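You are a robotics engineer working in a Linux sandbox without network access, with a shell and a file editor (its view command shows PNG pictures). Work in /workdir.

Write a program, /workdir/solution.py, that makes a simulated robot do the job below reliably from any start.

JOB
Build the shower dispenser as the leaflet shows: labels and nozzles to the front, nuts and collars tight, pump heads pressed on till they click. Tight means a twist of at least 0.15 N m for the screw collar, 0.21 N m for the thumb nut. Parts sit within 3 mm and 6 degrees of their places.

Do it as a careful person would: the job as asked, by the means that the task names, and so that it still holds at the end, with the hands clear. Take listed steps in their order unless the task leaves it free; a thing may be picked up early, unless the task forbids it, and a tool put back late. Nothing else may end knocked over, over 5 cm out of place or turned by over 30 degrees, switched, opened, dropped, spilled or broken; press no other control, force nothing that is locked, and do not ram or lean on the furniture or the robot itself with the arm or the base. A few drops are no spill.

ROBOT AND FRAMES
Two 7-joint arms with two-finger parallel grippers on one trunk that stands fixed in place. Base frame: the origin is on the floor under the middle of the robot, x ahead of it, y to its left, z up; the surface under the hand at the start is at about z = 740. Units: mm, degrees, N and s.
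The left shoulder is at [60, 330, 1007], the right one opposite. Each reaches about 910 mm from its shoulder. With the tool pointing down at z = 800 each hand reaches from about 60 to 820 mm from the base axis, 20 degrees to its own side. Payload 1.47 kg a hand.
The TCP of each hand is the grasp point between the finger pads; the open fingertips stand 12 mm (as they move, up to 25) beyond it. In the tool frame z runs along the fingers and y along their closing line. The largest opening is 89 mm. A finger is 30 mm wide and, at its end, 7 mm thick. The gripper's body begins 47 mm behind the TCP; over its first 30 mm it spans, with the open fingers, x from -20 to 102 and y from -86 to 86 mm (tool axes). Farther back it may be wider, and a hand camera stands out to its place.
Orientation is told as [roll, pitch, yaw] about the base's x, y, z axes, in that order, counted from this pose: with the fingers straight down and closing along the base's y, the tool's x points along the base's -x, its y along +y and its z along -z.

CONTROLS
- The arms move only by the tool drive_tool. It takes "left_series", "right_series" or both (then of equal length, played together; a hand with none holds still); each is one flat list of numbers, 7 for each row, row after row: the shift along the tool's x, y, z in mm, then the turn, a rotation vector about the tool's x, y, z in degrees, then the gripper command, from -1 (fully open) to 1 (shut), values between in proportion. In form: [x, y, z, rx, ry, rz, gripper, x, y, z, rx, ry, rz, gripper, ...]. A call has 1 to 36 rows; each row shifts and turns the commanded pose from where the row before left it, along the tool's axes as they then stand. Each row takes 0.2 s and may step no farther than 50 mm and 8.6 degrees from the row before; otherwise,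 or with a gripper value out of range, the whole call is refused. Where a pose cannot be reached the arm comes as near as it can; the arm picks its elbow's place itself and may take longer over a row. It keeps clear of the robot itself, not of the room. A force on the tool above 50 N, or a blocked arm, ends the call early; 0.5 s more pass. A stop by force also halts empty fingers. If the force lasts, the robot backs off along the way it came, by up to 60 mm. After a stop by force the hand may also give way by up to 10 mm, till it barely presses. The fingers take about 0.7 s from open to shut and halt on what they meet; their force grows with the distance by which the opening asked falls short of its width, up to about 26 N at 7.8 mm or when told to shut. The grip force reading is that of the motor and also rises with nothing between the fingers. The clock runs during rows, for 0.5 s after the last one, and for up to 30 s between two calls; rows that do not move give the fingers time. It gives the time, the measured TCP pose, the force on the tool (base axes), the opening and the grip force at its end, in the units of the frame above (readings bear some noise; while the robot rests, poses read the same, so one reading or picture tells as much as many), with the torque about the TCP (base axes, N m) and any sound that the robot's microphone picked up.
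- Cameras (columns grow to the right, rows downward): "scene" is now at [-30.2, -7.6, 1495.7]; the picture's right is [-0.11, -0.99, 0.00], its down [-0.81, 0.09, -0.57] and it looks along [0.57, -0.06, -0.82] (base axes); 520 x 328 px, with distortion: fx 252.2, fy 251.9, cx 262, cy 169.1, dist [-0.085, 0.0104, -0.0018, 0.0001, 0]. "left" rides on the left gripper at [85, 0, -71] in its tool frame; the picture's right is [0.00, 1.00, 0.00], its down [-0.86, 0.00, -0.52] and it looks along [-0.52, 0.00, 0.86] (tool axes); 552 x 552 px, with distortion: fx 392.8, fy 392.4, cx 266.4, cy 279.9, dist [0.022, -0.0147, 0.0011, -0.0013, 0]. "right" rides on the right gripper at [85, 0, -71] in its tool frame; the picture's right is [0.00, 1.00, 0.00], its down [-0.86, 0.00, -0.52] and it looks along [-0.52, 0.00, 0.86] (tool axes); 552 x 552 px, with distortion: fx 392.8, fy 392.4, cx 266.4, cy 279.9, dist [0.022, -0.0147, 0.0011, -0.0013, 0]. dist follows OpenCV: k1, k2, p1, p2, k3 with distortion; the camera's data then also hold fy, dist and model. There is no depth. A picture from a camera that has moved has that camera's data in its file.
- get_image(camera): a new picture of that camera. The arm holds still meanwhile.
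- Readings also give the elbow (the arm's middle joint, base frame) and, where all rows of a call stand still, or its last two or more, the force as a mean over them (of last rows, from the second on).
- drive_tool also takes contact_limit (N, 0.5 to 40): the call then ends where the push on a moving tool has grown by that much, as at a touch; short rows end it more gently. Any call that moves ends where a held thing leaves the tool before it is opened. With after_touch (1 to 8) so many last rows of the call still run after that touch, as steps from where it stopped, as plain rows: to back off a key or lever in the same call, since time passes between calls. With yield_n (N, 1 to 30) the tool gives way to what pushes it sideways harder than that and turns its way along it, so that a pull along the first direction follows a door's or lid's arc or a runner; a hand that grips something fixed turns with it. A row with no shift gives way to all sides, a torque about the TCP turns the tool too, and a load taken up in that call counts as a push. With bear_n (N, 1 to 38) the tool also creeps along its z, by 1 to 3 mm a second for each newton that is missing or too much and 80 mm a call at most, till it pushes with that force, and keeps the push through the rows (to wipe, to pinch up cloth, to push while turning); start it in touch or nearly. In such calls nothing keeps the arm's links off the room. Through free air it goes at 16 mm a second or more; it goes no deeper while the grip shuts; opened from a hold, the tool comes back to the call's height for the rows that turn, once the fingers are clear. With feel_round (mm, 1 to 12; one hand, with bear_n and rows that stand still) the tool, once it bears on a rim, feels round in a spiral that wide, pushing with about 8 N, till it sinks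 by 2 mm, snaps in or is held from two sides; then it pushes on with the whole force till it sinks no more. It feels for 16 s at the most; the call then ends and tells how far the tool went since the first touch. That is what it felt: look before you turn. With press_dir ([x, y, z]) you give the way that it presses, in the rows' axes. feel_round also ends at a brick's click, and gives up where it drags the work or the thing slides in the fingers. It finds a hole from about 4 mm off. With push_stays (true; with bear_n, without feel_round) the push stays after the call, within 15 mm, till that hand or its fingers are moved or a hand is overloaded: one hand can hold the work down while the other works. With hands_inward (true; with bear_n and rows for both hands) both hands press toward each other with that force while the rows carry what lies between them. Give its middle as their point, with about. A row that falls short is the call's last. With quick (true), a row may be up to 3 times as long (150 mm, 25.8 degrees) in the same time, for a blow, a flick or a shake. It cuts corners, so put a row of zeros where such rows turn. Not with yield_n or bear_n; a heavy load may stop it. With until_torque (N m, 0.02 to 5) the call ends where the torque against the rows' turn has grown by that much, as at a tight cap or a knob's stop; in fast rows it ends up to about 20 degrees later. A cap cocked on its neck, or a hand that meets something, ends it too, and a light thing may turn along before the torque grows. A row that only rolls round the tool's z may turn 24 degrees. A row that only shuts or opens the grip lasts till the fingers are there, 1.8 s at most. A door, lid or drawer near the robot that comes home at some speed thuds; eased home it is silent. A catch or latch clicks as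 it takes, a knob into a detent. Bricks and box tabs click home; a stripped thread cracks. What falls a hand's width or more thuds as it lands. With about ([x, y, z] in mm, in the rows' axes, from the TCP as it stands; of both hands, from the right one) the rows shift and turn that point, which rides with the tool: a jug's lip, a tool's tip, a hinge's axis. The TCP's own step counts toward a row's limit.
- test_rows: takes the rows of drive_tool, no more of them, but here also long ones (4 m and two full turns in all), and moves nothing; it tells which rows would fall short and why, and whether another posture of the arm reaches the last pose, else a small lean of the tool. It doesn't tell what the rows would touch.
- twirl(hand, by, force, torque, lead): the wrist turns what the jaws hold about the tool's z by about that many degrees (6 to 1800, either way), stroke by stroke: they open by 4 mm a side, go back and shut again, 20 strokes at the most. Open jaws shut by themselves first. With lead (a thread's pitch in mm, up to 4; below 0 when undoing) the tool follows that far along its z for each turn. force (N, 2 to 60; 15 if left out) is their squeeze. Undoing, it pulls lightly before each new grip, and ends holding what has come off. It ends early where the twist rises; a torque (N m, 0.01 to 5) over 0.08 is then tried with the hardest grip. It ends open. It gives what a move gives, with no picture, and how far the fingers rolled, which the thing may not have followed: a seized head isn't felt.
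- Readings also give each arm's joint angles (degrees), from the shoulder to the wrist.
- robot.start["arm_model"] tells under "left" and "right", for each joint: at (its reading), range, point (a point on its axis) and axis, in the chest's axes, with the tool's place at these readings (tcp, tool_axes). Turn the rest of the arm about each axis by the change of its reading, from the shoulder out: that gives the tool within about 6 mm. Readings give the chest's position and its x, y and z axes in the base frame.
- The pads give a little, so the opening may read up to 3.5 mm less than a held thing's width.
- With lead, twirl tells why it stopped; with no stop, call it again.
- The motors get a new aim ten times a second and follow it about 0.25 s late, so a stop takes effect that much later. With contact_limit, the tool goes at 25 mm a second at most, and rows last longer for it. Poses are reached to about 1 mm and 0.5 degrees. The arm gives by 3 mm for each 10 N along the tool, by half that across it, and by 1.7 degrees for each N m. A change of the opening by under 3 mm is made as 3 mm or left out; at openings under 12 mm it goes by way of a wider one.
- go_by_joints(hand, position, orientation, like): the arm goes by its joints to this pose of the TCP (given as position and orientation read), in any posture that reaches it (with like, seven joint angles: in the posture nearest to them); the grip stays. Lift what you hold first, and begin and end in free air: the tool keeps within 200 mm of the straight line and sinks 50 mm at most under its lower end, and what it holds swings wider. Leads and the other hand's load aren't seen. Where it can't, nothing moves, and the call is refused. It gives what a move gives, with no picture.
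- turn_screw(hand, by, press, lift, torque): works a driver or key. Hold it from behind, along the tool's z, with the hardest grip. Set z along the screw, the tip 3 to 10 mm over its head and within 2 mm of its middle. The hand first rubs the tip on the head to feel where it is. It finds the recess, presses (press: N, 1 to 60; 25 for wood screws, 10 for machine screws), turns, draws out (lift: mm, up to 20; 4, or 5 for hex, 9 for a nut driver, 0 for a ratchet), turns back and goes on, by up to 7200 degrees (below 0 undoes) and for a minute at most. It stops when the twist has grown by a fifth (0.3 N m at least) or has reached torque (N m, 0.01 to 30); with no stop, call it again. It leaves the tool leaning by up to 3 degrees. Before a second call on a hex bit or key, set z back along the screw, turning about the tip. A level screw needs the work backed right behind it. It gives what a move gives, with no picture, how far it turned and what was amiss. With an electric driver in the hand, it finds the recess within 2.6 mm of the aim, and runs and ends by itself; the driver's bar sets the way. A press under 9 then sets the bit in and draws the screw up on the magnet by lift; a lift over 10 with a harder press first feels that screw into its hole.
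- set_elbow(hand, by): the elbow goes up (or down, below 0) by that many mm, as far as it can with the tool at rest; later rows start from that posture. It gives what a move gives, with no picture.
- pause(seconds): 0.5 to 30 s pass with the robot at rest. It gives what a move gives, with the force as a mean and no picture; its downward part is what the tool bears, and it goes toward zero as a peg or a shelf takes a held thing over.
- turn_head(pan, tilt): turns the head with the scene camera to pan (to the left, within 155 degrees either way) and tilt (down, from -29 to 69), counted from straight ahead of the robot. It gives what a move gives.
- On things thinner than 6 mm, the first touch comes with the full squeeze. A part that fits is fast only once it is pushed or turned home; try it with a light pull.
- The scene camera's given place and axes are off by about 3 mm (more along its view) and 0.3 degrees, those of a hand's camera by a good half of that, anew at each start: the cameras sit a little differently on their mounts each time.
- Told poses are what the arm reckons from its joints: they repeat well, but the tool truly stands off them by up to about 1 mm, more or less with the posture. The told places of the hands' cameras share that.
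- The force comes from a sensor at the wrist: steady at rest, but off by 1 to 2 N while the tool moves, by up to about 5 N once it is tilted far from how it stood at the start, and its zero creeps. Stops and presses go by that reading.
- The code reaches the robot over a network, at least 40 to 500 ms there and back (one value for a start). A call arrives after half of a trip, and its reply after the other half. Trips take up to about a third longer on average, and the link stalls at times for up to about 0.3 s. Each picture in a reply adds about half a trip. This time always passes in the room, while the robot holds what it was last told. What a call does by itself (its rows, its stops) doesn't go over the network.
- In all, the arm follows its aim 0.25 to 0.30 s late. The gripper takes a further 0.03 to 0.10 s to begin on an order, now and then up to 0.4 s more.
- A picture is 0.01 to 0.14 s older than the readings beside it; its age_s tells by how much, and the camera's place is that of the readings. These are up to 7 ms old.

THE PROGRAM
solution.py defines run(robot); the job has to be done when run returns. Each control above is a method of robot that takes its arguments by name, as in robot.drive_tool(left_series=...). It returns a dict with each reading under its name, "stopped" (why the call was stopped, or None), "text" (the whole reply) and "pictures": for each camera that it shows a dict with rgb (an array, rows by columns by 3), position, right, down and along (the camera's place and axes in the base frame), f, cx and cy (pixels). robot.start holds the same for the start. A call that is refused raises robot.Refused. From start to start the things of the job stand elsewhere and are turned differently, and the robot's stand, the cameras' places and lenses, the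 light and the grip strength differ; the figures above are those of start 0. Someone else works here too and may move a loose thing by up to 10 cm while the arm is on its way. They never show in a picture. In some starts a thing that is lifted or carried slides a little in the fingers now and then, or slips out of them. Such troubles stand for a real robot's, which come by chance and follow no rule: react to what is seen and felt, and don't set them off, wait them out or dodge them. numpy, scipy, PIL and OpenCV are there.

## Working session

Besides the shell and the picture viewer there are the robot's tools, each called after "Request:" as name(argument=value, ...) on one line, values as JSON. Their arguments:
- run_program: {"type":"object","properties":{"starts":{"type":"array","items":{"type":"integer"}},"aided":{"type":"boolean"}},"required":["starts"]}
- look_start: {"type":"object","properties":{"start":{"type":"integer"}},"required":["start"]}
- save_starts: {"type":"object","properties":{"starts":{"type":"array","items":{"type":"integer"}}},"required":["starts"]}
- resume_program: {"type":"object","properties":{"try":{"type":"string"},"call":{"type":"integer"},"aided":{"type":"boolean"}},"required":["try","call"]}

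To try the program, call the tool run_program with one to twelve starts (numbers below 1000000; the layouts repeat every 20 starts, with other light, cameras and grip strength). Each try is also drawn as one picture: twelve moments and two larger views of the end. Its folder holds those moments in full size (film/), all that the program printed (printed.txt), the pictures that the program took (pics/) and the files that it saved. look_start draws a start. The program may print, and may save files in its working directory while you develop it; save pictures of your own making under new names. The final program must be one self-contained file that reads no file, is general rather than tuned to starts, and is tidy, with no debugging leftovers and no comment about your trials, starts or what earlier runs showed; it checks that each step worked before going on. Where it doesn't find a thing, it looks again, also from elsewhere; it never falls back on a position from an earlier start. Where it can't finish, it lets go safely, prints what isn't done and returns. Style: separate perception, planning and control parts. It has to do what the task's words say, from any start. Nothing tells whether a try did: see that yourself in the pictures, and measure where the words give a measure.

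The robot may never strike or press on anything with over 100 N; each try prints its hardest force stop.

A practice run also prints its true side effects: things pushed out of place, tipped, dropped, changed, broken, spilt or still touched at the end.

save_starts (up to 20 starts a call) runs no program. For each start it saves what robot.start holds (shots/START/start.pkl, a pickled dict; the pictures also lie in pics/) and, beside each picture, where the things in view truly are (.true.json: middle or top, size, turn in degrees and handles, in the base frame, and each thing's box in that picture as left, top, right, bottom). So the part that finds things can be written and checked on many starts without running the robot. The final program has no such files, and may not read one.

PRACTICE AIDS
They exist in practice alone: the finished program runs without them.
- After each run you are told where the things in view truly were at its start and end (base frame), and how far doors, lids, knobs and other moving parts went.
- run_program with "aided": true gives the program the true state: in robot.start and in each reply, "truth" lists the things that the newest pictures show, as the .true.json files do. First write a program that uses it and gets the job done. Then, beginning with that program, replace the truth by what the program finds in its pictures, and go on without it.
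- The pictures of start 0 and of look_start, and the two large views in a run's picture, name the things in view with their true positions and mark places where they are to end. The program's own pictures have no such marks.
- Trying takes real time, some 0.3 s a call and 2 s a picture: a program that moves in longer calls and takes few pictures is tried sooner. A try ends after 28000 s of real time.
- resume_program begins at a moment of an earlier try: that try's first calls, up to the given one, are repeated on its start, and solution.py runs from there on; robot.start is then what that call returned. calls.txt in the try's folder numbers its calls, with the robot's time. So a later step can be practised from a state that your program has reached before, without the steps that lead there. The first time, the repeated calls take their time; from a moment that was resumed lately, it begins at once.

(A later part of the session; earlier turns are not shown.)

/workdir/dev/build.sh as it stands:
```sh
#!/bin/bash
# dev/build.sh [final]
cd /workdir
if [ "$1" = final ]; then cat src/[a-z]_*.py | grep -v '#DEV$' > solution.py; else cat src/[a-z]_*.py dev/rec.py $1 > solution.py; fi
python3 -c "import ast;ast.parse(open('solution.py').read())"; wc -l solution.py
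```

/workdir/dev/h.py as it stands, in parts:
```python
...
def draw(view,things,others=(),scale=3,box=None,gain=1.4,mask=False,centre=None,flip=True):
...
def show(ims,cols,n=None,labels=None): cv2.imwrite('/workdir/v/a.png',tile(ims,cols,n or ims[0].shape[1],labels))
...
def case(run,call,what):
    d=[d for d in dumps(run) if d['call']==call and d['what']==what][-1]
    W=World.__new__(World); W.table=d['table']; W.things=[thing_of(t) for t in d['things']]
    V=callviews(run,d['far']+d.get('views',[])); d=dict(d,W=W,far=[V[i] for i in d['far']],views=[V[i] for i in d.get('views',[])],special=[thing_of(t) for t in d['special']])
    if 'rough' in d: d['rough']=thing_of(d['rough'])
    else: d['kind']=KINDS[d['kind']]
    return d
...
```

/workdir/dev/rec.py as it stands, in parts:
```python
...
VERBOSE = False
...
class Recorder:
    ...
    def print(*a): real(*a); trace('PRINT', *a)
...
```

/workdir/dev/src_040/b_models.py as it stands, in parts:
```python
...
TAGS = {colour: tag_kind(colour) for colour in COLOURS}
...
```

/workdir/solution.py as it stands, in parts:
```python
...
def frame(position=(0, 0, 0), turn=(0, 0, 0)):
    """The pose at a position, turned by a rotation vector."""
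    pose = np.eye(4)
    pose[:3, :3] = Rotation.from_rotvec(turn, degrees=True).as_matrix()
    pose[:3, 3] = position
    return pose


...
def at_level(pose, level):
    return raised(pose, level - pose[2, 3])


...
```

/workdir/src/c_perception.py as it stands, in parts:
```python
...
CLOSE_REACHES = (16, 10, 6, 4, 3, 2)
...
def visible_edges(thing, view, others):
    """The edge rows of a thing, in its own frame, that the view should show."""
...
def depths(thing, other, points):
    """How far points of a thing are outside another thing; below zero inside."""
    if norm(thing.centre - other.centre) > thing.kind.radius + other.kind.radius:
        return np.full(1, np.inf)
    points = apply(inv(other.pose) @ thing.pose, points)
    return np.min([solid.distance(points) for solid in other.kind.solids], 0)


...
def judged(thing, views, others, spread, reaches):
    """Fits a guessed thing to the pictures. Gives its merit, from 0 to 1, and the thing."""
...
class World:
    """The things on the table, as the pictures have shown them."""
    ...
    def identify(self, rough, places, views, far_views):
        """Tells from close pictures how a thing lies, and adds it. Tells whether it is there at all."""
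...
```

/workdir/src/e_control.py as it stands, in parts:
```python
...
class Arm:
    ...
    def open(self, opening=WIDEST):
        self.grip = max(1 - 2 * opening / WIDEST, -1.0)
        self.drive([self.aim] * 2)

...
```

```bash
cd /workdir; export OMP_NUM_THREADS=1; time python3 - <<'E'
exec(open('/workdir/dev/h.py').read())
d=case('041_start55',995,'identify'); W=d['W']; K=TAGS['orange']; VERBOSE=True
o=World.has_room_for
def h(s,t,p=(),pl=False):
    r=o(s,t,p,pl)
    if r: print('room',t.centre,round(t.lean),round(judged(t,d['views'],s.things,(.1,.1,.1,0,0,0),CLOSE_REACHES)[0],2),[(x.kind.name,int((depths(t,x,K.flesh)<0).sum())) for x in s.things if depths(t,x,K.flesh).min()<0],sum(len(visible_edges(t,v,s.things)) for v in d['views']))
    return r
World.has_room_for=h
print(W.identify(d['rough'],d['special'],d['views'],d['far'])); t=W.things.pop()
show([draw(v,[t],W.things,2,300) for v in d['views']],3)
E
```

```text
identify orange tag [(26, 0, 781), (26, 0, 781), (26, 0, 781), (26, 0, 781)] [(76, 22, 782), (76, 22, 782), (76, 22, 782)]
room [494.9   18.6  781.95] 0 0.24 [] 171
room [494.9   18.6  781.95] 0 0.24 [] 171
room [494.9   18.6  781.95] 0 0.24 [] 171
room [494.96  18.6  781.95] 0 0.24 [] 171
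room [542.34 -27.72 871.45] 0 0.04 [] 277
room [542.34 -27.72 871.45] 0 0.04 [] 277
room [542.34 -27.72 871.45] 0 0.04 [] 277
room [474.8   16.62 786.92] 0 0.0 [] 432
room [482.07  18.5  770.95] 0 0.0 [('base', 120)] 227
room [467.9   18.35 765.95] 0 0.0 [('base', 139)] 360
room [494.2   18.64 789.15] 3 0.39 [] 171
room [494.2   18.64 789.15] 3 0.39 [] 171
room [494.2   18.64 789.15] 3 0.39 [] 171
room [494.86  18.6  793.6 ] 6 0.28 [] 171
room [494.86  18.6  793.6 ] 6 0.28 [] 171
room [491.33  18.78 780.91] 24 0.17 [('orange bottle', 1)] 264
room [491.33  18.78 780.91] 24 0.17 [('orange bottle', 3)] 264
room [494.68  19.5  785.09] 11 0.08 [] 172
room [494.68  19.5  785.09] 11 0.08 [] 172
room [493.3   -2.28 788.05] 71 0.11 [] 99
room [493.3   -2.28 788.05] 71 0.11 [] 99
room [494.83  19.51 786.27] 16 0.15 [('orange bottle', 1)] 142
room [492.3    7.39 790.21] 54 0.09 [] 214
room [492.3    7.39 790.21] 54 0.09 [] 214
room [488.67  23.27 800.62] 25 0.09 [] 311
room [488.67  23.27 800.62] 25 0.09 [] 311
room [487.67  11.48 801.97] 27 0.08 [] 324
room [487.67  11.48 801.97] 27 0.08 [] 324
room [494.4   41.82 788.81] 67 0.03 [] 92
room [494.4   41.82 788.81] 67 0.03 [] 92
room [486.96  31.34 805.31] 49 0.04 [] 302
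room [486.96  31.34 805.31] 49 0.04 [] 302
room [479.51  11.71 770.78] 17 0.01 [('base', 112)] 215
room [487.49  20.38 780.91] 29 0.0 [] 329
room [487.49  20.38 780.91] 29 0.0 [] 329
room [480.8   17.33 776.25] 51 0.01 [] 245
room [480.8   17.33 776.25] 51 0.01 [] 245
room [479.9   18.7  774.03] 59 0.0 [] 222
room [479.9   18.7  774.03] 59 0.0 [] 222
room [478.07  21.4  779.91] 53 0.0 [('base', 43)] 272
room [480.68  20.48 760.61] 14 0.0 [('base', 177)] 273
room [476.62  -0.32 780.88] 55 0.0 [('base', 42)] 220
room [475.5   21.48 768.88] 9 0.0 [('base', 124)] 352
room [478.93   8.43 779.76] 24 0.0 [('base', 43)] 308
room [474.98   5.86 779.14] 49 0.0 [('base', 48)] 262
room [472.26  18.09 760.3 ] 4 0.0 [('base', 177)] 330
room [468.53  18.23 759.97] 13 0.0 [('base', 177)] 332
room [463.65  19.13 775.92] 21 0.0 [('base', 77)] 403
True
real	0m14.460s
user	0m14.377s
sys	0m0.124s
```

View /workdir/v/a.png

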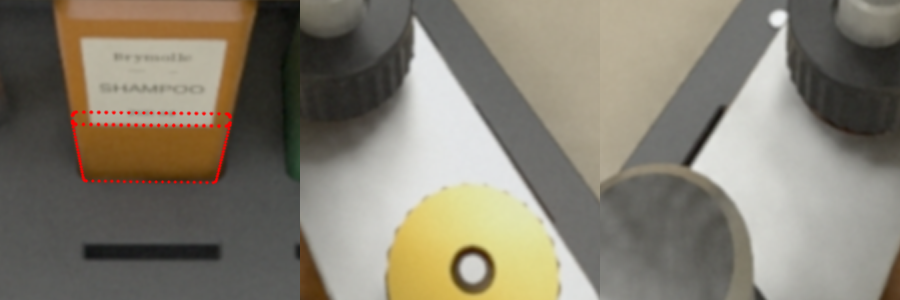

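```bash
cd /workdir; cp -r src dev/src_042; dev/build.sh final; awk 'length>120' solution.py; dev/build.sh; tail -5 solution.py; OMP_NUM_THREADS=1 python3 - <<'E'
exec(open('/workdir/dev/h.py').read())
print(at_level(frame((1,2,3)),7)[:3,3])
E
```

```text
2189 solution.py
2261 solution.py
def run(robot):
    global print
    real = print
    def print(*a): real(*a); trace('PRINT', *a)
    _run(Recorder(robot))
[1. 2. 7.]
```

Request:
run_program(starts=[67,68,69,70,71,72,73,74,75,76,77,78])

```text
start 67: the program ran to its end; ended at 2112 s after 1022 calls; force stops 0; side effects: none; picture: runs/042_start67/film.png
truly, at the start (base frame, mm): shampoo refill bottle middle [427.0, 484.0, 801.0], turned 98.0 degrees; pump insert middle [533.0, -339.0, 815.0], turned -81.0 degrees; shampoo tag middle [280.0, 346.0, 765.0], turned -103.0 degrees; conditioner refill bottle middle [414.0, 392.0, 801.0], turned -4.0 degrees; pump insert middle [587.0, -330.0, 815.0], turned -81.0 degrees; conditioner tag middle [304.0, 454.0, 765.0], turned -103.0 degrees; body wash refill bottle middle [549.0, 273.0, 801.0], turned -59.0 degrees; pump insert middle [642.0, -322.0, 815.0], turned -81.0 degrees; body wash tag middle [292.0, 400.0, 765.0], turned -103.0 degrees; locking bar middle [295.0, 91.0, 754.0], turned -89.0 degrees; screw collar middle [279.0, -137.0, 748.0], turned -92.0 degrees; pump head middle [469.0, -104.0, 749.0], turned -100.0 degrees; screw collar middle [356.0, -202.0, 748.0], turned -100.0 degrees; pump head middle [583.0, -165.0, 749.0], turned -159.0 degrees; screw collar middle [318.0, -332.0, 748.0], turned -72.0 degrees; pump head middle [365.0, -90.0, 749.0], turned -110.0 degrees
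truly, at the end (base frame, mm): shampoo refill bottle middle [522.0, 118.0, 807.0], turned -88.0 degrees; pump insert middle [522.0, -19.0, 838.0], turned -105.0 degrees; shampoo tag middle [474.0, 118.0, 766.0], turned 90.0 degrees; conditioner refill bottle middle [522.0, 50.0, 807.0], turned -90.0 degrees; pump insert middle [522.0, 50.0, 838.0], turned -60.0 degrees; conditioner tag middle [474.0, 50.0, 766.0], turned 90.0 degrees; body wash refill bottle middle [522.0, -18.0, 807.0], turned -90.0 degrees; body wash tag middle [474.0, -18.0, 766.0], turned 90.0 degrees; locking bar middle [522.0, 49.0, 849.0], turned 90.0 degrees; screw collar middle [522.0, 50.0, 865.0], turned -104.0 degrees; pump head middle [511.0, 50.0, 903.0], turned -90.0 degrees; screw collar middle [522.0, 118.0, 865.0], turned -112.0 degrees; pump head middle [511.0, -19.0, 903.0], turned -89.0 degrees; screw collar middle [522.0, -18.0, 865.0], turned -62.0 degrees; pump head middle [511.0, 118.0, 903.0], turned -90.0 degrees; thumb nut middle [522.0, -72.0, 859.0], turned -117.0 degrees
The dispenser is built.

start 68: the program ran to its end; ended at 2451 s after 1062 calls; force stops 0; side effects: none; picture: runs/042_start68/film.png
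truly, at the start (base frame, mm): shampoo refill bottle middle [544.0, 304.0, 801.0], turned -54.0 degrees; pump insert middle [555.0, -366.0, 815.0], turned -122.0 degrees; shampoo tag middle [381.0, 305.0, 765.0], turned -67.0 degrees; conditioner refill bottle middle [469.0, 397.0, 801.0], turned -127.0 degrees; pump insert middle [601.0, -395.0, 815.0], turned -122.0 degrees; conditioner tag middle [339.0, 406.0, 765.0], turned -67.0 degrees; body wash refill bottle middle [528.0, 554.0, 801.0], turned 53.0 degrees; pump insert middle [648.0, -424.0, 815.0], turned -122.0 degrees; body wash tag middle [360.0, 356.0, 765.0], turned -67.0 degrees; locking bar middle [387.0, 72.0, 754.0], turned -80.0 degrees; screw collar middle [337.0, -170.0, 748.0], turned -102.0 degrees; pump head middle [650.0, -136.0, 749.0], turned -94.0 degrees; screw collar middle [339.0, -275.0, 748.0], turned 90.0 degrees; pump head middle [575.0, -164.0, 749.0], turned -97.0 degrees; screw collar middle [419.0, -377.0, 748.0], turned -102.0 degrees; pump head middle [434.0, -237.0, 749.0], turned -13.0 degrees
truly, at the end (base frame, mm): shampoo refill bottle middle [572.0, 68.0, 807.0], turned -89.0 degrees; pump insert middle [572.0, 0.0, 838.0], turned -148.0 degrees; shampoo tag middle [524.0, 67.0, 766.0], turned 90.0 degrees; conditioner refill bottle middle [572.0, 0.0, 807.0], turned -89.0 degrees; pump insert middle [573.0, -68.0, 838.0], turned -145.0 degrees; conditioner tag middle [524.0, 0.0, 766.0], turned 90.0 degrees; body wash refill bottle middle [572.0, -68.0, 807.0], turned -90.0 degrees; body wash tag middle [523.0, -68.0, 766.0], turned 90.0 degrees; locking bar middle [572.0, -1.0, 849.0], turned 90.0 degrees; screw collar middle [572.0, 68.0, 865.0], turned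 -122.0 degrees; pump head middle [562.0, -68.0, 903.0], turned -90.0 degrees; screw collar middle [572.0, -68.0, 865.0], turned 86.0 degrees; pump head middle [560.0, 68.0, 903.0], turned -90.0 degrees; screw collar middle [572.0, 0.0, 865.0], turned -130.0 degrees; pump head middle [561.0, 0.0, 903.0], turned -90.0 degrees; thumb nut middle [572.0, -122.0, 859.0], turned 75.0 degrees
The dispenser is built.

start 69: the program ran to its end; ended at 3915 s after 1617 calls; force stops 0; side effects: none; picture: runs/042_start69/film.png
truly, at the start (base frame, mm): shampoo refill bottle middle [673.0, 239.0, 801.0], turned 69.0 degrees; pump insert middle [478.0, -449.0, 815.0], turned -66.0 degrees; shampoo tag middle [371.0, 347.0, 765.0], turned -89.0 degrees; conditioner refill bottle middle [484.0, 430.0, 801.0], turned -165.0 degrees; pump insert middle [528.0, -427.0, 815.0], turned -66.0 degrees; conditioner tag middle [369.0, 457.0, 765.0], turned -89.0 degrees; body wash refill bottle middle [276.0, 65.0, 801.0], turned -3.0 degrees; pump insert middle [579.0, -405.0, 815.0], turned -66.0 degrees; body wash tag middle [370.0, 402.0, 765.0], turned -89.0 degrees; locking bar middle [398.0, 9.0, 754.0], turned -90.0 degrees; screw collar middle [349.0, -219.0, 748.0], turned -98.0 degrees; pump head middle [483.0, -186.0, 749.0], turned -66.0 degrees; screw collar middle [357.0, -339.0, 748.0], turned -101.0 degrees; pump head middle [567.0, -271.0, 749.0], turned -13.0 degrees; screw collar middle [272.0, -368.0, 748.0], turned -3.0 degrees; pump head middle [408.0, -226.0, 749.0], turned -53.0 degrees
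truly, at the end (base frame, mm): shampoo refill bottle middle [522.0, 68.0, 807.0], turned -91.0 degrees; pump insert middle [521.0, -68.0, 838.0], turned -56.0 degrees; shampoo tag middle [474.0, 69.0, 766.0], turned 90.0 degrees; conditioner refill bottle middle [522.0, 0.0, 807.0], turned -89.0 degrees; conditioner tag middle [474.0, 0.0, 766.0], turned 90.0 degrees; body wash refill bottle middle [522.0, -68.0, 807.0], turned -90.0 degrees; pump insert middle [523.0, 0.0, 838.0], turned -90.0 degrees; body wash tag middle [475.0, -68.0, 766.0], turned 90.0 degrees; locking bar middle [522.0, 1.0, 849.0], turned -90.0 degrees; screw collar middle [522.0, 68.0, 865.0], turned -111.0 degrees; pump head middle [510.0, -69.0, 903.0], turned -89.0 degrees; screw collar middle [522.0, 0.0, 865.0], turned -150.0 degrees; pump head middle [512.0, 0.0, 903.0], turned -90.0 degrees; screw collar middle [522.0, -68.0, 865.0], turned -35.0 degrees; pump head middle [511.0, 68.0, 903.0], turned -90.0 degrees; thumb nut middle [522.0, -122.0, 859.0], turned -105.0 degrees
Trouble: the left thumb nut does not get tight.
Trouble: the right arm stopped in row 20 (right hand): the held thing left the tool; the commanded pose is now the measured one.
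Trouble: the left arm stopped in row 6 (left hand): the held thing left the tool; the commanded pose is now the measured one.
Trouble: the right arm stopped in row 16 (right hand): the held thing left the tool; the commanded pose is now the measured one.
The dispenser is built.

start 70: the program ran to its end; ended at 2170 s after 1085 calls; force stops 0; side effects: none; picture: runs/042_start70/film.png
truly, at the start (base frame, mm): shampoo refill bottle middle [372.0, 273.0, 801.0], turned 62.0 degrees; pump insert middle [367.0, -378.0, 815.0], turned -80.0 degrees; shampoo tag middle [286.0, 301.0, 765.0], turned -84.0 degrees; conditioner refill bottle middle [454.0, 194.0, 801.0], turned 129.0 degrees; pump insert middle [421.0, -369.0, 815.0], turned -80.0 degrees; conditioner tag middle [275.0, 411.0, 765.0], turned -84.0 degrees; body wash refill bottle middle [441.0, 418.0, 801.0], turned -158.0 degrees; pump insert middle [475.0, -360.0, 815.0], turned -80.0 degrees; body wash tag middle [281.0, 356.0, 765.0], turned -84.0 degrees; locking bar middle [308.0, 83.0, 754.0], turned -88.0 degrees; screw collar middle [298.0, -173.0, 748.0], turned -88.0 degrees; pump head middle [546.0, -219.0, 749.0], turned -81.0 degrees; screw collar middle [270.0, -228.0, 748.0], turned -88.0 degrees; pump head middle [461.0, -208.0, 749.0], turned 116.0 degrees; screw collar middle [230.0, -281.0, 748.0], turned 83.0 degrees; pump head middle [242.0, -110.0, 749.0], turned -56.0 degrees
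truly, at the end (base frame, mm): shampoo refill bottle middle [472.0, 67.0, 807.0], turned -91.0 degrees; pump insert middle [472.0, -67.0, 838.0], turned -104.0 degrees; shampoo tag middle [423.0, 68.0, 766.0], turned 90.0 degrees; conditioner refill bottle middle [472.0, 0.0, 807.0], turned -90.0 degrees; conditioner tag middle [424.0, 0.0, 766.0], turned 90.0 degrees; body wash refill bottle middle [472.0, -68.0, 807.0], turned -89.0 degrees; pump insert middle [472.0, 0.0, 838.0], turned -104.0 degrees; body wash tag middle [425.0, -69.0, 766.0], turned 90.0 degrees; locking bar middle [472.0, 0.0, 849.0], turned 90.0 degrees; screw collar middle [472.0, -68.0, 865.0], turned -105.0 degrees; pump head middle [460.0, -67.0, 903.0], turned -91.0 degrees; screw collar middle [472.0, 0.0, 865.0], turned -124.0 degrees; pump head middle [461.0, 0.0, 903.0], turned -90.0 degrees; screw collar middle [472.0, 67.0, 865.0], turned 72.0 degrees; pump head middle [460.0, 67.0, 903.0], turned -90.0 degrees; thumb nut middle [472.0, -122.0, 859.0], turned -19.0 degrees
Trouble: the pump head is no longer where it was.
The dispenser is built.

start 71: the program ran to its end; ended at 2984 s after 1458 calls; force stops 0; side effects: none; picture: runs/042_start71/film.png
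truly, at the start (base frame, mm): shampoo refill bottle middle [445.0, 355.0, 801.0], turned -106.0 degrees; pump insert middle [479.0, -359.0, 815.0], turned -117.0 degrees; shampoo tag middle [298.0, 323.0, 765.0], turned -102.0 degrees; conditioner refill bottle middle [589.0, 70.0, 801.0], turned 1.0 degrees; pump insert middle [528.0, -384.0, 815.0], turned -117.0 degrees; conditioner tag middle [321.0, 430.0, 765.0], turned -102.0 degrees; body wash refill bottle middle [502.0, 220.0, 801.0], turned 146.0 degrees; pump insert middle [577.0, -409.0, 815.0], turned -117.0 degrees; body wash tag middle [309.0, 376.0, 765.0], turned -102.0 degrees; locking bar middle [315.0, 51.0, 754.0], turned -110.0 degrees; screw collar middle [288.0, -211.0, 748.0], turned -85.0 degrees; pump head middle [623.0, -180.0, 749.0], turned -102.0 degrees; screw collar middle [279.0, -274.0, 748.0], turned -91.0 degrees; pump head middle [557.0, -205.0, 749.0], turned -98.0 degrees; screw collar middle [360.0, -394.0, 748.0], turned -22.0 degrees; pump head middle [381.0, -247.0, 749.0], turned -9.0 degrees
truly, at the end (base frame, mm): shampoo refill bottle middle [522.0, 68.0, 807.0], turned -89.0 degrees; shampoo tag middle [474.0, 69.0, 766.0], turned 89.0 degrees; conditioner refill bottle middle [522.0, 1.0, 807.0], turned -90.0 degrees; pump insert middle [522.0, -68.0, 838.0], turned -136.0 degrees; conditioner tag middle [474.0, 0.0, 766.0], turned 90.0 degrees; body wash refill bottle middle [522.0, -68.0, 807.0], turned 0.0 degrees; pump insert middle [522.0, 0.0, 838.0], turned -136.0 degrees; body wash tag middle [474.0, -67.0, 766.0], turned 91.0 degrees; locking bar middle [521.0, 0.0, 849.0], turned -90.0 degrees; screw collar middle [522.0, 68.0, 865.0], turned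 -104.0 degrees; pump head middle [511.0, -69.0, 903.0], turned -89.0 degrees; screw collar middle [522.0, 1.0, 865.0], turned -103.0 degrees; pump head middle [511.0, 68.0, 903.0], turned -90.0 degrees; screw collar middle [522.0, -68.0, 865.0], turned -164.0 degrees; pump head middle [511.0, 0.0, 903.0], turned -90.0 degrees; thumb nut middle [522.0, 122.0, 859.0], turned -46.0 degrees
Trouble: the left arm stopped in row 12 (left hand): the held thing left the tool; the commanded pose is now the measured one.
Trouble: the right arm stopped in row 12 (right hand): the held thing left the tool; the commanded pose is now the measured one.
Trouble: the collar of the blue bottle has shifted too far in the fingers.
The dispenser is built.

start 72: the program ran to its end; ended at 3215 s after 1706 calls; force stops 0; side effects: none; picture: runs/042_start72/film.png
truly, at the start (base frame, mm): shampoo refill bottle middle [227.0, 242.0, 801.0], turned 18.0 degrees; pump insert middle [414.0, -377.0, 815.0], turned -82.0 degrees; shampoo tag middle [340.0, 385.0, 765.0], turned -63.0 degrees; conditioner refill bottle middle [418.0, 548.0, 801.0], turned -58.0 degrees; pump insert middle [468.0, -370.0, 815.0], turned -82.0 degrees; conditioner tag middle [290.0, 483.0, 765.0], turned -63.0 degrees; body wash refill bottle middle [510.0, 220.0, 801.0], turned -10.0 degrees; pump insert middle [523.0, -362.0, 815.0], turned -82.0 degrees; body wash tag middle [315.0, 434.0, 765.0], turned -63.0 degrees; locking bar middle [329.0, 95.0, 754.0], turned -102.0 degrees; screw collar middle [244.0, -122.0, 748.0], turned -88.0 degrees; pump head middle [539.0, -79.0, 749.0], turned -158.0 degrees; screw collar middle [260.0, -221.0, 748.0], turned -70.0 degrees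; pump head middle [405.0, -265.0, 749.0], turned 29.0 degrees; screw collar middle [327.0, -370.0, 748.0], turned 59.0 degrees; pump head middle [480.0, -216.0, 749.0], turned -5.0 degrees
truly, at the end (base frame, mm): shampoo refill bottle middle [472.0, 118.0, 807.0], turned -89.0 degrees; shampoo tag middle [424.0, 118.0, 766.0], turned 90.0 degrees; conditioner refill bottle middle [472.0, 50.0, 807.0], turned -90.0 degrees; pump insert middle [472.0, -18.0, 838.0], turned -102.0 degrees; conditioner tag middle [424.0, 51.0, 766.0], turned 90.0 degrees; body wash refill bottle middle [472.0, -18.0, 807.0], turned -90.0 degrees; pump insert middle [472.0, 49.0, 838.0], turned -104.0 degrees; body wash tag middle [425.0, -19.0, 766.0], turned 90.0 degrees; locking bar middle [472.0, 49.0, 849.0], turned -90.0 degrees; screw collar middle [472.0, 50.0, 865.0], turned -107.0 degrees; pump head middle [461.0, 49.0, 903.0], turned -92.0 degrees; screw collar middle [472.0, 118.0, 865.0], turned -86.0 degrees; pump head middle [461.0, -18.0, 903.0], turned -90.0 degrees; screw collar middle [472.0, -18.0, 865.0], turned -77.0 degrees; pump head middle [461.0, 118.0, 903.0], turned -90.0 degrees; thumb nut middle [472.0, -72.0, 859.0], turned -16.0 degrees
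Trouble: the left arm stopped in row 12 (left hand): the held thing left the tool; the commanded pose is now the measured one.
Trouble: the right arm stopped in row 6 (right hand): the held thing left the tool; the commanded pose is now the measured one.
Trouble: the right arm stopped in row 14 (right hand): the held thing left the tool; the commanded pose is now the measured one.
Trouble: the right arm ended 63 mm and 41 degrees short of its pose.
Trouble: the right arm ended 64 mm and 41 degrees short of its pose.
Trouble: the right arm ended 53 mm and 156 degrees short of its pose.
The dispenser is built.

start 73: the program ran to its end; ended at 2276 s after 1009 calls; force stops 0; side effects: none; picture: runs/042_start73/film.png
truly, at the start (base frame, mm): shampoo refill bottle middle [459.0, 166.0, 801.0], turned 96.0 degrees; pump insert middle [460.0, -511.0, 815.0], turned -67.0 degrees; shampoo tag middle [257.0, 201.0, 765.0], turned -93.0 degrees; conditioner refill bottle middle [556.0, -149.0, 801.0], turned 168.0 degrees; pump insert middle [511.0, -490.0, 815.0], turned -67.0 degrees; conditioner tag middle [262.0, 311.0, 765.0], turned -93.0 degrees; body wash refill bottle middle [336.0, 329.0, 801.0], turned 170.0 degrees; pump insert middle [562.0, -469.0, 815.0], turned -67.0 degrees; body wash tag middle [260.0, 256.0, 765.0], turned -93.0 degrees; locking bar middle [246.0, -48.0, 754.0], turned -96.0 degrees; screw collar middle [232.0, -270.0, 748.0], turned -151.0 degrees; pump head middle [482.0, -362.0, 749.0], turned -31.0 degrees; screw collar middle [315.0, -424.0, 748.0], turned -75.0 degrees; pump head middle [491.0, -291.0, 749.0], turned -110.0 degrees; screw collar middle [284.0, -356.0, 748.0], turned -77.0 degrees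; pump head middle [322.0, -273.0, 749.0], turned -75.0 degrees
truly, at the end (base frame, mm): shampoo refill bottle middle [472.0, -33.0, 807.0], turned -90.0 degrees; pump insert middle [472.0, -33.0, 838.0], turned -74.0 degrees; shampoo tag middle [424.0, -33.0, 766.0], turned 90.0 degrees; conditioner refill bottle middle [472.0, -101.0, 807.0], turned -90.0 degrees; pump insert middle [473.0, -168.0, 838.0], turned -75.0 degrees; conditioner tag middle [424.0, -101.0, 766.0], turned 90.0 degrees; body wash refill bottle middle [473.0, -168.0, 807.0], turned -90.0 degrees; pump insert middle [473.0, -101.0, 838.0], turned -75.0 degrees; body wash tag middle [423.0, -168.0, 766.0], turned 90.0 degrees; locking bar middle [472.0, -101.0, 849.0], turned -90.0 degrees; screw collar middle [472.0, -33.0, 865.0], turned -153.0 degrees; pump head middle [462.0, -101.0, 903.0], turned -89.0 degrees; screw collar middle [472.0, -101.0, 865.0], turned -94.0 degrees; pump head middle [462.0, -168.0, 904.0], turned -90.0 degrees; screw collar middle [473.0, -168.0, 865.0], turned -105.0 degrees; pump head middle [461.0, -33.0, 903.0], turned -90.0 degrees
The dispenser is built.

start 74: the program ran to its end; ended at 2169 s after 1083 calls; force stops 0; side effects: none; picture: runs/042_start74/film.png
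truly, at the start (base frame, mm): shampoo refill bottle middle [570.0, 141.0, 801.0], turned -156.0 degrees; shampoo tag middle [564.0, 287.0, 765.0], turned -66.0 degrees; conditioner refill bottle middle [672.0, 292.0, 801.0], turned -155.0 degrees; conditioner tag middle [519.0, 387.0, 765.0], turned -66.0 degrees; body wash refill bottle middle [764.0, 378.0, 801.0], turned -107.0 degrees; pump insert middle [817.0, -398.0, 815.0], turned -64.0 degrees; body wash tag middle [541.0, 337.0, 765.0], turned -66.0 degrees; locking bar middle [480.0, 9.0, 754.0], turned -84.0 degrees; screw collar middle [523.0, -348.0, 748.0], turned -102.0 degrees; pump head middle [688.0, -248.0, 749.0], turned 100.0 degrees; screw collar middle [484.0, -211.0, 748.0], turned -61.0 degrees; pump head middle [618.0, -331.0, 749.0], turned -128.0 degrees; screw collar middle [443.0, -389.0, 748.0], turned -113.0 degrees; pump head middle [495.0, -278.0, 749.0], turned -12.0 degrees; thumb nut middle [657.0, 147.0, 747.0], turned 52.0 degrees; thumb nut middle [572.0, -203.0, 747.0], turned -55.0 degrees
truly, at the end (base frame, mm): shampoo refill bottle middle [672.0, 18.0, 807.0], turned -88.0 degrees; pump insert middle [672.0, 18.0, 838.0], turned -74.0 degrees; shampoo tag middle [624.0, 17.0, 766.0], turned -89.0 degrees; conditioner refill bottle middle [672.0, -50.0, 807.0], turned -89.0 degrees; pump insert middle [672.0, -50.0, 838.0], turned -75.0 degrees; conditioner tag middle [624.0, -51.0, 766.0], turned -90.0 degrees; body wash refill bottle middle [672.0, -118.0, 807.0], turned -90.0 degrees; pump insert middle [673.0, -118.0, 838.0], turned -88.0 degrees; body wash tag middle [625.0, -118.0, 766.0], turned -90.0 degrees; locking bar middle [672.0, -51.0, 849.0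], turned 90.0 degrees; screw collar middle [672.0, -118.0, 865.0], turned -167.0 degrees; pump head middle [661.0, -118.0, 903.0], turned -90.0 degrees; screw collar middle [672.0, 18.0, 865.0], turned -73.0 degrees; pump head middle [660.0, 17.0, 903.0], turned -89.0 degrees; screw collar middle [672.0, -50.0, 865.0], turned -140.0 degrees; pump head middle [661.0, -50.0, 903.0], turned -90.0 degrees
The dispenser is built.

start 75: the program ran to its end; ended at 2104 s after 996 calls; force stops 0; side effects: none; picture: runs/042_start75/film.png
truly, at the start (base frame, mm): shampoo refill bottle middle [413.0, 158.0, 801.0], turned -42.0 degrees; pump insert middle [558.0, -452.0, 815.0], turned -92.0 degrees; shampoo tag middle [368.0, 289.0, 765.0], turned -96.0 degrees; conditioner refill bottle middle [260.0, -85.0, 801.0], turned -64.0 degrees; pump insert middle [613.0, -454.0, 815.0], turned -92.0 degrees; conditioner tag middle [379.0, 398.0, 765.0], turned -96.0 degrees; body wash refill bottle middle [558.0, 388.0, 801.0], turned 34.0 degrees; pump insert middle [668.0, -456.0, 815.0], turned -92.0 degrees; body wash tag middle [374.0, 343.0, 765.0], turned -96.0 degrees; locking bar middle [340.0, -10.0, 754.0], turned -90.0 degrees; screw collar middle [328.0, -194.0, 748.0], turned -5.0 degrees; pump head middle [508.0, -235.0, 749.0], turned -59.0 degrees; screw collar middle [313.0, -298.0, 748.0], turned -104.0 degrees; pump head middle [451.0, -345.0, 749.0], turned -125.0 degrees; screw collar middle [393.0, -345.0, 748.0], turned -88.0 degrees; pump head middle [437.0, -288.0, 749.0], turned -93.0 degrees
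truly, at the end (base frame, mm): shampoo refill bottle middle [522.0, 18.0, 807.0], turned -90.0 degrees; pump insert middle [522.0, -119.0, 838.0], turned -105.0 degrees; shampoo tag middle [474.0, 17.0, 766.0], turned 90.0 degrees; conditioner refill bottle middle [522.0, -50.0, 807.0], turned -89.0 degrees; pump insert middle [521.0, -50.0, 838.0], turned -103.0 degrees; conditioner tag middle [474.0, -51.0, 766.0], turned 90.0 degrees; body wash refill bottle middle [522.0, -118.0, 807.0], turned -89.0 degrees; body wash tag middle [475.0, -118.0, 766.0], turned 90.0 degrees; locking bar middle [522.0, -51.0, 849.0], turned -90.0 degrees; screw collar middle [522.0, -50.0, 865.0], turned -33.0 degrees; pump head middle [511.0, -119.0, 903.0], turned -90.0 degrees; screw collar middle [522.0, 18.0, 865.0], turned -123.0 degrees; pump head middle [510.0, 18.0, 903.0], turned -90.0 degrees; screw collar middle [522.0, -118.0, 865.0], turned -135.0 degrees; pump head middle [510.0, -50.0, 903.0], turned -90.0 degrees; thumb nut middle [522.0, -172.0, 859.0], turned -178.0 degrees
The dispenser is built.

start 76: the program ran to its end; ended at 2196 s after 1022 calls; force stops 0; side effects: none; picture: runs/042_start76/film.png
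truly, at the start (base frame, mm): shampoo refill bottle middle [578.0, 324.0, 801.0], turned -25.0 degrees; pump insert middle [657.0, -487.0, 815.0], turned -57.0 degrees; shampoo tag middle [406.0, 205.0, 765.0], turned -76.0 degrees; conditioner refill bottle middle [709.0, 240.0, 801.0], turned 39.0 degrees; conditioner tag middle [380.0, 312.0, 765.0], turned -76.0 degrees; body wash refill bottle middle [593.0, 142.0, 801.0], turned 16.0 degrees; pump insert middle [749.0, -427.0, 815.0], turned -57.0 degrees; body wash tag middle [393.0, 258.0, 765.0], turned -76.0 degrees; locking bar middle [445.0, -67.0, 754.0], turned -88.0 degrees; screw collar middle [445.0, -269.0, 748.0], turned -125.0 degrees; pump head middle [653.0, -313.0, 749.0], turned -41.0 degrees; screw collar middle [391.0, -377.0, 748.0], turned -59.0 degrees; pump head middle [578.0, -341.0, 749.0], turned -96.0 degrees; screw collar middle [457.0, -390.0, 748.0], turned -78.0 degrees; pump head middle [576.0, -280.0, 749.0], turned -48.0 degrees; thumb nut middle [537.0, 1.0, 747.0], turned 75.0 degrees
truly, at the end (base frame, mm): shampoo refill bottle middle [622.0, -32.0, 807.0], turned -90.0 degrees; pump insert middle [622.0, -32.0, 838.0], turned -76.0 degrees; shampoo tag middle [574.0, -32.0, 766.0], turned -90.0 degrees; conditioner refill bottle middle [622.0, -100.0, 807.0], turned -91.0 degrees; pump insert middle [622.0, -100.0, 838.0], turned -76.0 degrees; conditioner tag middle [574.0, -100.0, 766.0], turned 89.0 degrees; body wash refill bottle middle [622.0, -168.0, 807.0], turned -89.0 degrees; pump insert middle [623.0, -168.0, 838.0], turned -88.0 degrees; body wash tag middle [574.0, -167.0, 766.0], turned 90.0 degrees; locking bar middle [621.0, -101.0, 849.0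], turned 90.0 degrees; screw collar middle [622.0, -168.0, 865.0], turned -142.0 degrees; pump head middle [611.0, -100.0, 903.0], turned -90.0 degrees; screw collar middle [622.0, -32.0, 865.0], turned -94.0 degrees; pump head middle [611.0, -168.0, 903.0], turned -90.0 degrees; screw collar middle [622.0, -100.0, 865.0], turned -105.0 degrees; pump head middle [611.0, -32.0, 903.0], turned -90.0 degrees
The dispenser is built.

start 77: the program ran to its end; ended at 2488 s after 1201 calls; force stops 0; side effects: none; picture: runs/042_start77/film.png
truly, at the start (base frame, mm): shampoo refill bottle middle [766.0, 314.0, 801.0], turned -49.0 degrees; pump insert middle [649.0, -394.0, 815.0], turned -111.0 degrees; shampoo tag middle [506.0, 286.0, 765.0], turned -65.0 degrees; conditioner refill bottle middle [701.0, 74.0, 801.0], turned 67.0 degrees; conditioner tag middle [460.0, 386.0, 765.0], turned -65.0 degrees; body wash refill bottle middle [570.0, 180.0, 801.0], turned -144.0 degrees; body wash tag middle [483.0, 336.0, 765.0], turned -65.0 degrees; locking bar middle [460.0, 51.0, 754.0], turned -96.0 degrees; screw collar middle [400.0, -189.0, 748.0], turned -59.0 degrees; pump head middle [703.0, -144.0, 749.0], turned -78.0 degrees; screw collar middle [449.0, -284.0, 748.0], turned -80.0 degrees; pump head middle [596.0, -159.0, 749.0], turned -92.0 degrees; screw collar middle [377.0, -358.0, 748.0], turned -97.0 degrees; pump head middle [626.0, -232.0, 749.0], turned -6.0 degrees; thumb nut middle [529.0, 3.0, 747.0], turned -74.0 degrees; thumb nut middle [397.0, -125.0, 747.0], turned -96.0 degrees
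truly, at the end (base frame, mm): shampoo refill bottle middle [622.0, 68.0, 807.0], turned -89.0 degrees; shampoo tag middle [575.0, 68.0, 766.0], turned -90.0 degrees; conditioner refill bottle middle [622.0, 0.0, 807.0], turned -91.0 degrees; pump insert middle [622.0, -68.0, 838.0], turned -136.0 degrees; conditioner tag middle [574.0, 0.0, 766.0], turned -91.0 degrees; body wash refill bottle middle [622.0, -68.0, 807.0], turned -90.0 degrees; pump insert middle [623.0, 0.0, 838.0], turned -135.0 degrees; body wash tag middle [573.0, -68.0, 766.0], turned -90.0 degrees; locking bar middle [622.0, 0.0, 849.0], turned -90.0 degrees; screw collar middle [622.0, 68.0, 865.0], turned -76.0 degrees; pump head middle [612.0, 0.0, 904.0], turned -90.0 degrees; screw collar middle [622.0, 0.0, 865.0], turned -76.0 degrees; pump head middle [611.0, -68.0, 903.0], turned -89.0 degrees; screw collar middle [622.0, -68.0, 865.0], turned -96.0 degrees; pump head middle [611.0, 68.0, 903.0], turned -90.0 degrees; thumb nut middle [622.0, 122.0, 859.0], turned -103.0 degrees
Trouble: the screw collar is no longer where it was.
Trouble: there is no way to take the pump head to its place.
The dispenser is built.

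start 78: the program ran to its end; ended at 2442 s after 1182 calls; force stops 0; side effects: none; picture: runs/042_start78/film.png
truly, at the start (base frame, mm): shampoo refill bottle middle [476.0, 428.0, 801.0], turned 99.0 degrees; pump insert middle [619.0, -355.0, 815.0], turned -94.0 degrees; shampoo tag middle [376.0, 313.0, 765.0], turned -76.0 degrees; conditioner refill bottle middle [722.0, 416.0, 801.0], turned 148.0 degrees; pump insert middle [674.0, -359.0, 815.0], turned -94.0 degrees; conditioner tag middle [349.0, 420.0, 765.0], turned -76.0 degrees; body wash refill bottle middle [566.0, 391.0, 801.0], turned 132.0 degrees; pump insert middle [728.0, -363.0, 815.0], turned -94.0 degrees; body wash tag middle [363.0, 367.0, 765.0], turned -76.0 degrees; locking bar middle [359.0, 99.0, 754.0], turned -82.0 degrees; screw collar middle [334.0, -154.0, 748.0], turned -116.0 degrees; pump head middle [555.0, -183.0, 749.0], turned 82.0 degrees; screw collar middle [420.0, -269.0, 748.0], turned 138.0 degrees; pump head middle [552.0, -265.0, 749.0], turned -90.0 degrees; screw collar middle [412.0, -367.0, 748.0], turned -116.0 degrees; pump head middle [465.0, -168.0, 749.0], turned -33.0 degrees
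truly, at the end (base frame, mm): shampoo refill bottle middle [572.0, 118.0, 807.0], turned -89.0 degrees; shampoo tag middle [523.0, 118.0, 766.0], turned 90.0 degrees; conditioner refill bottle middle [572.0, 50.0, 807.0], turned -89.0 degrees; pump insert middle [572.0, 50.0, 838.0], turned -121.0 degrees; conditioner tag middle [524.0, 50.0, 766.0], turned 90.0 degrees; body wash refill bottle middle [572.0, -18.0, 807.0], turned -89.0 degrees; pump insert middle [572.0, -18.0, 838.0], turned -121.0 degrees; body wash tag middle [523.0, -19.0, 766.0], turned 90.0 degrees; locking bar middle [572.0, 49.0, 849.0], turned 90.0 degrees; screw collar middle [572.0, 118.0, 865.0], turned -132.0 degrees; pump head middle [561.0, 49.0, 903.0], turned -89.0 degrees; screw collar middle [572.0, 50.0, 865.0], turned 136.0 degrees; pump head middle [561.0, -18.0, 903.0], turned -90.0 degrees; screw collar middle [572.0, -18.0, 865.0], turned -147.0 degrees; pump head middle [561.0, 118.0, 903.0], turned -90.0 degrees; thumb nut middle [572.0, 172.0, 859.0], turned 67.0 degrees
Trouble: the left thumb nut does not get tight.
Trouble: the left arm stopped in row 25 (left hand): the held thing left the tool; the commanded pose is now the measured one.
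The dispenser is built.
```

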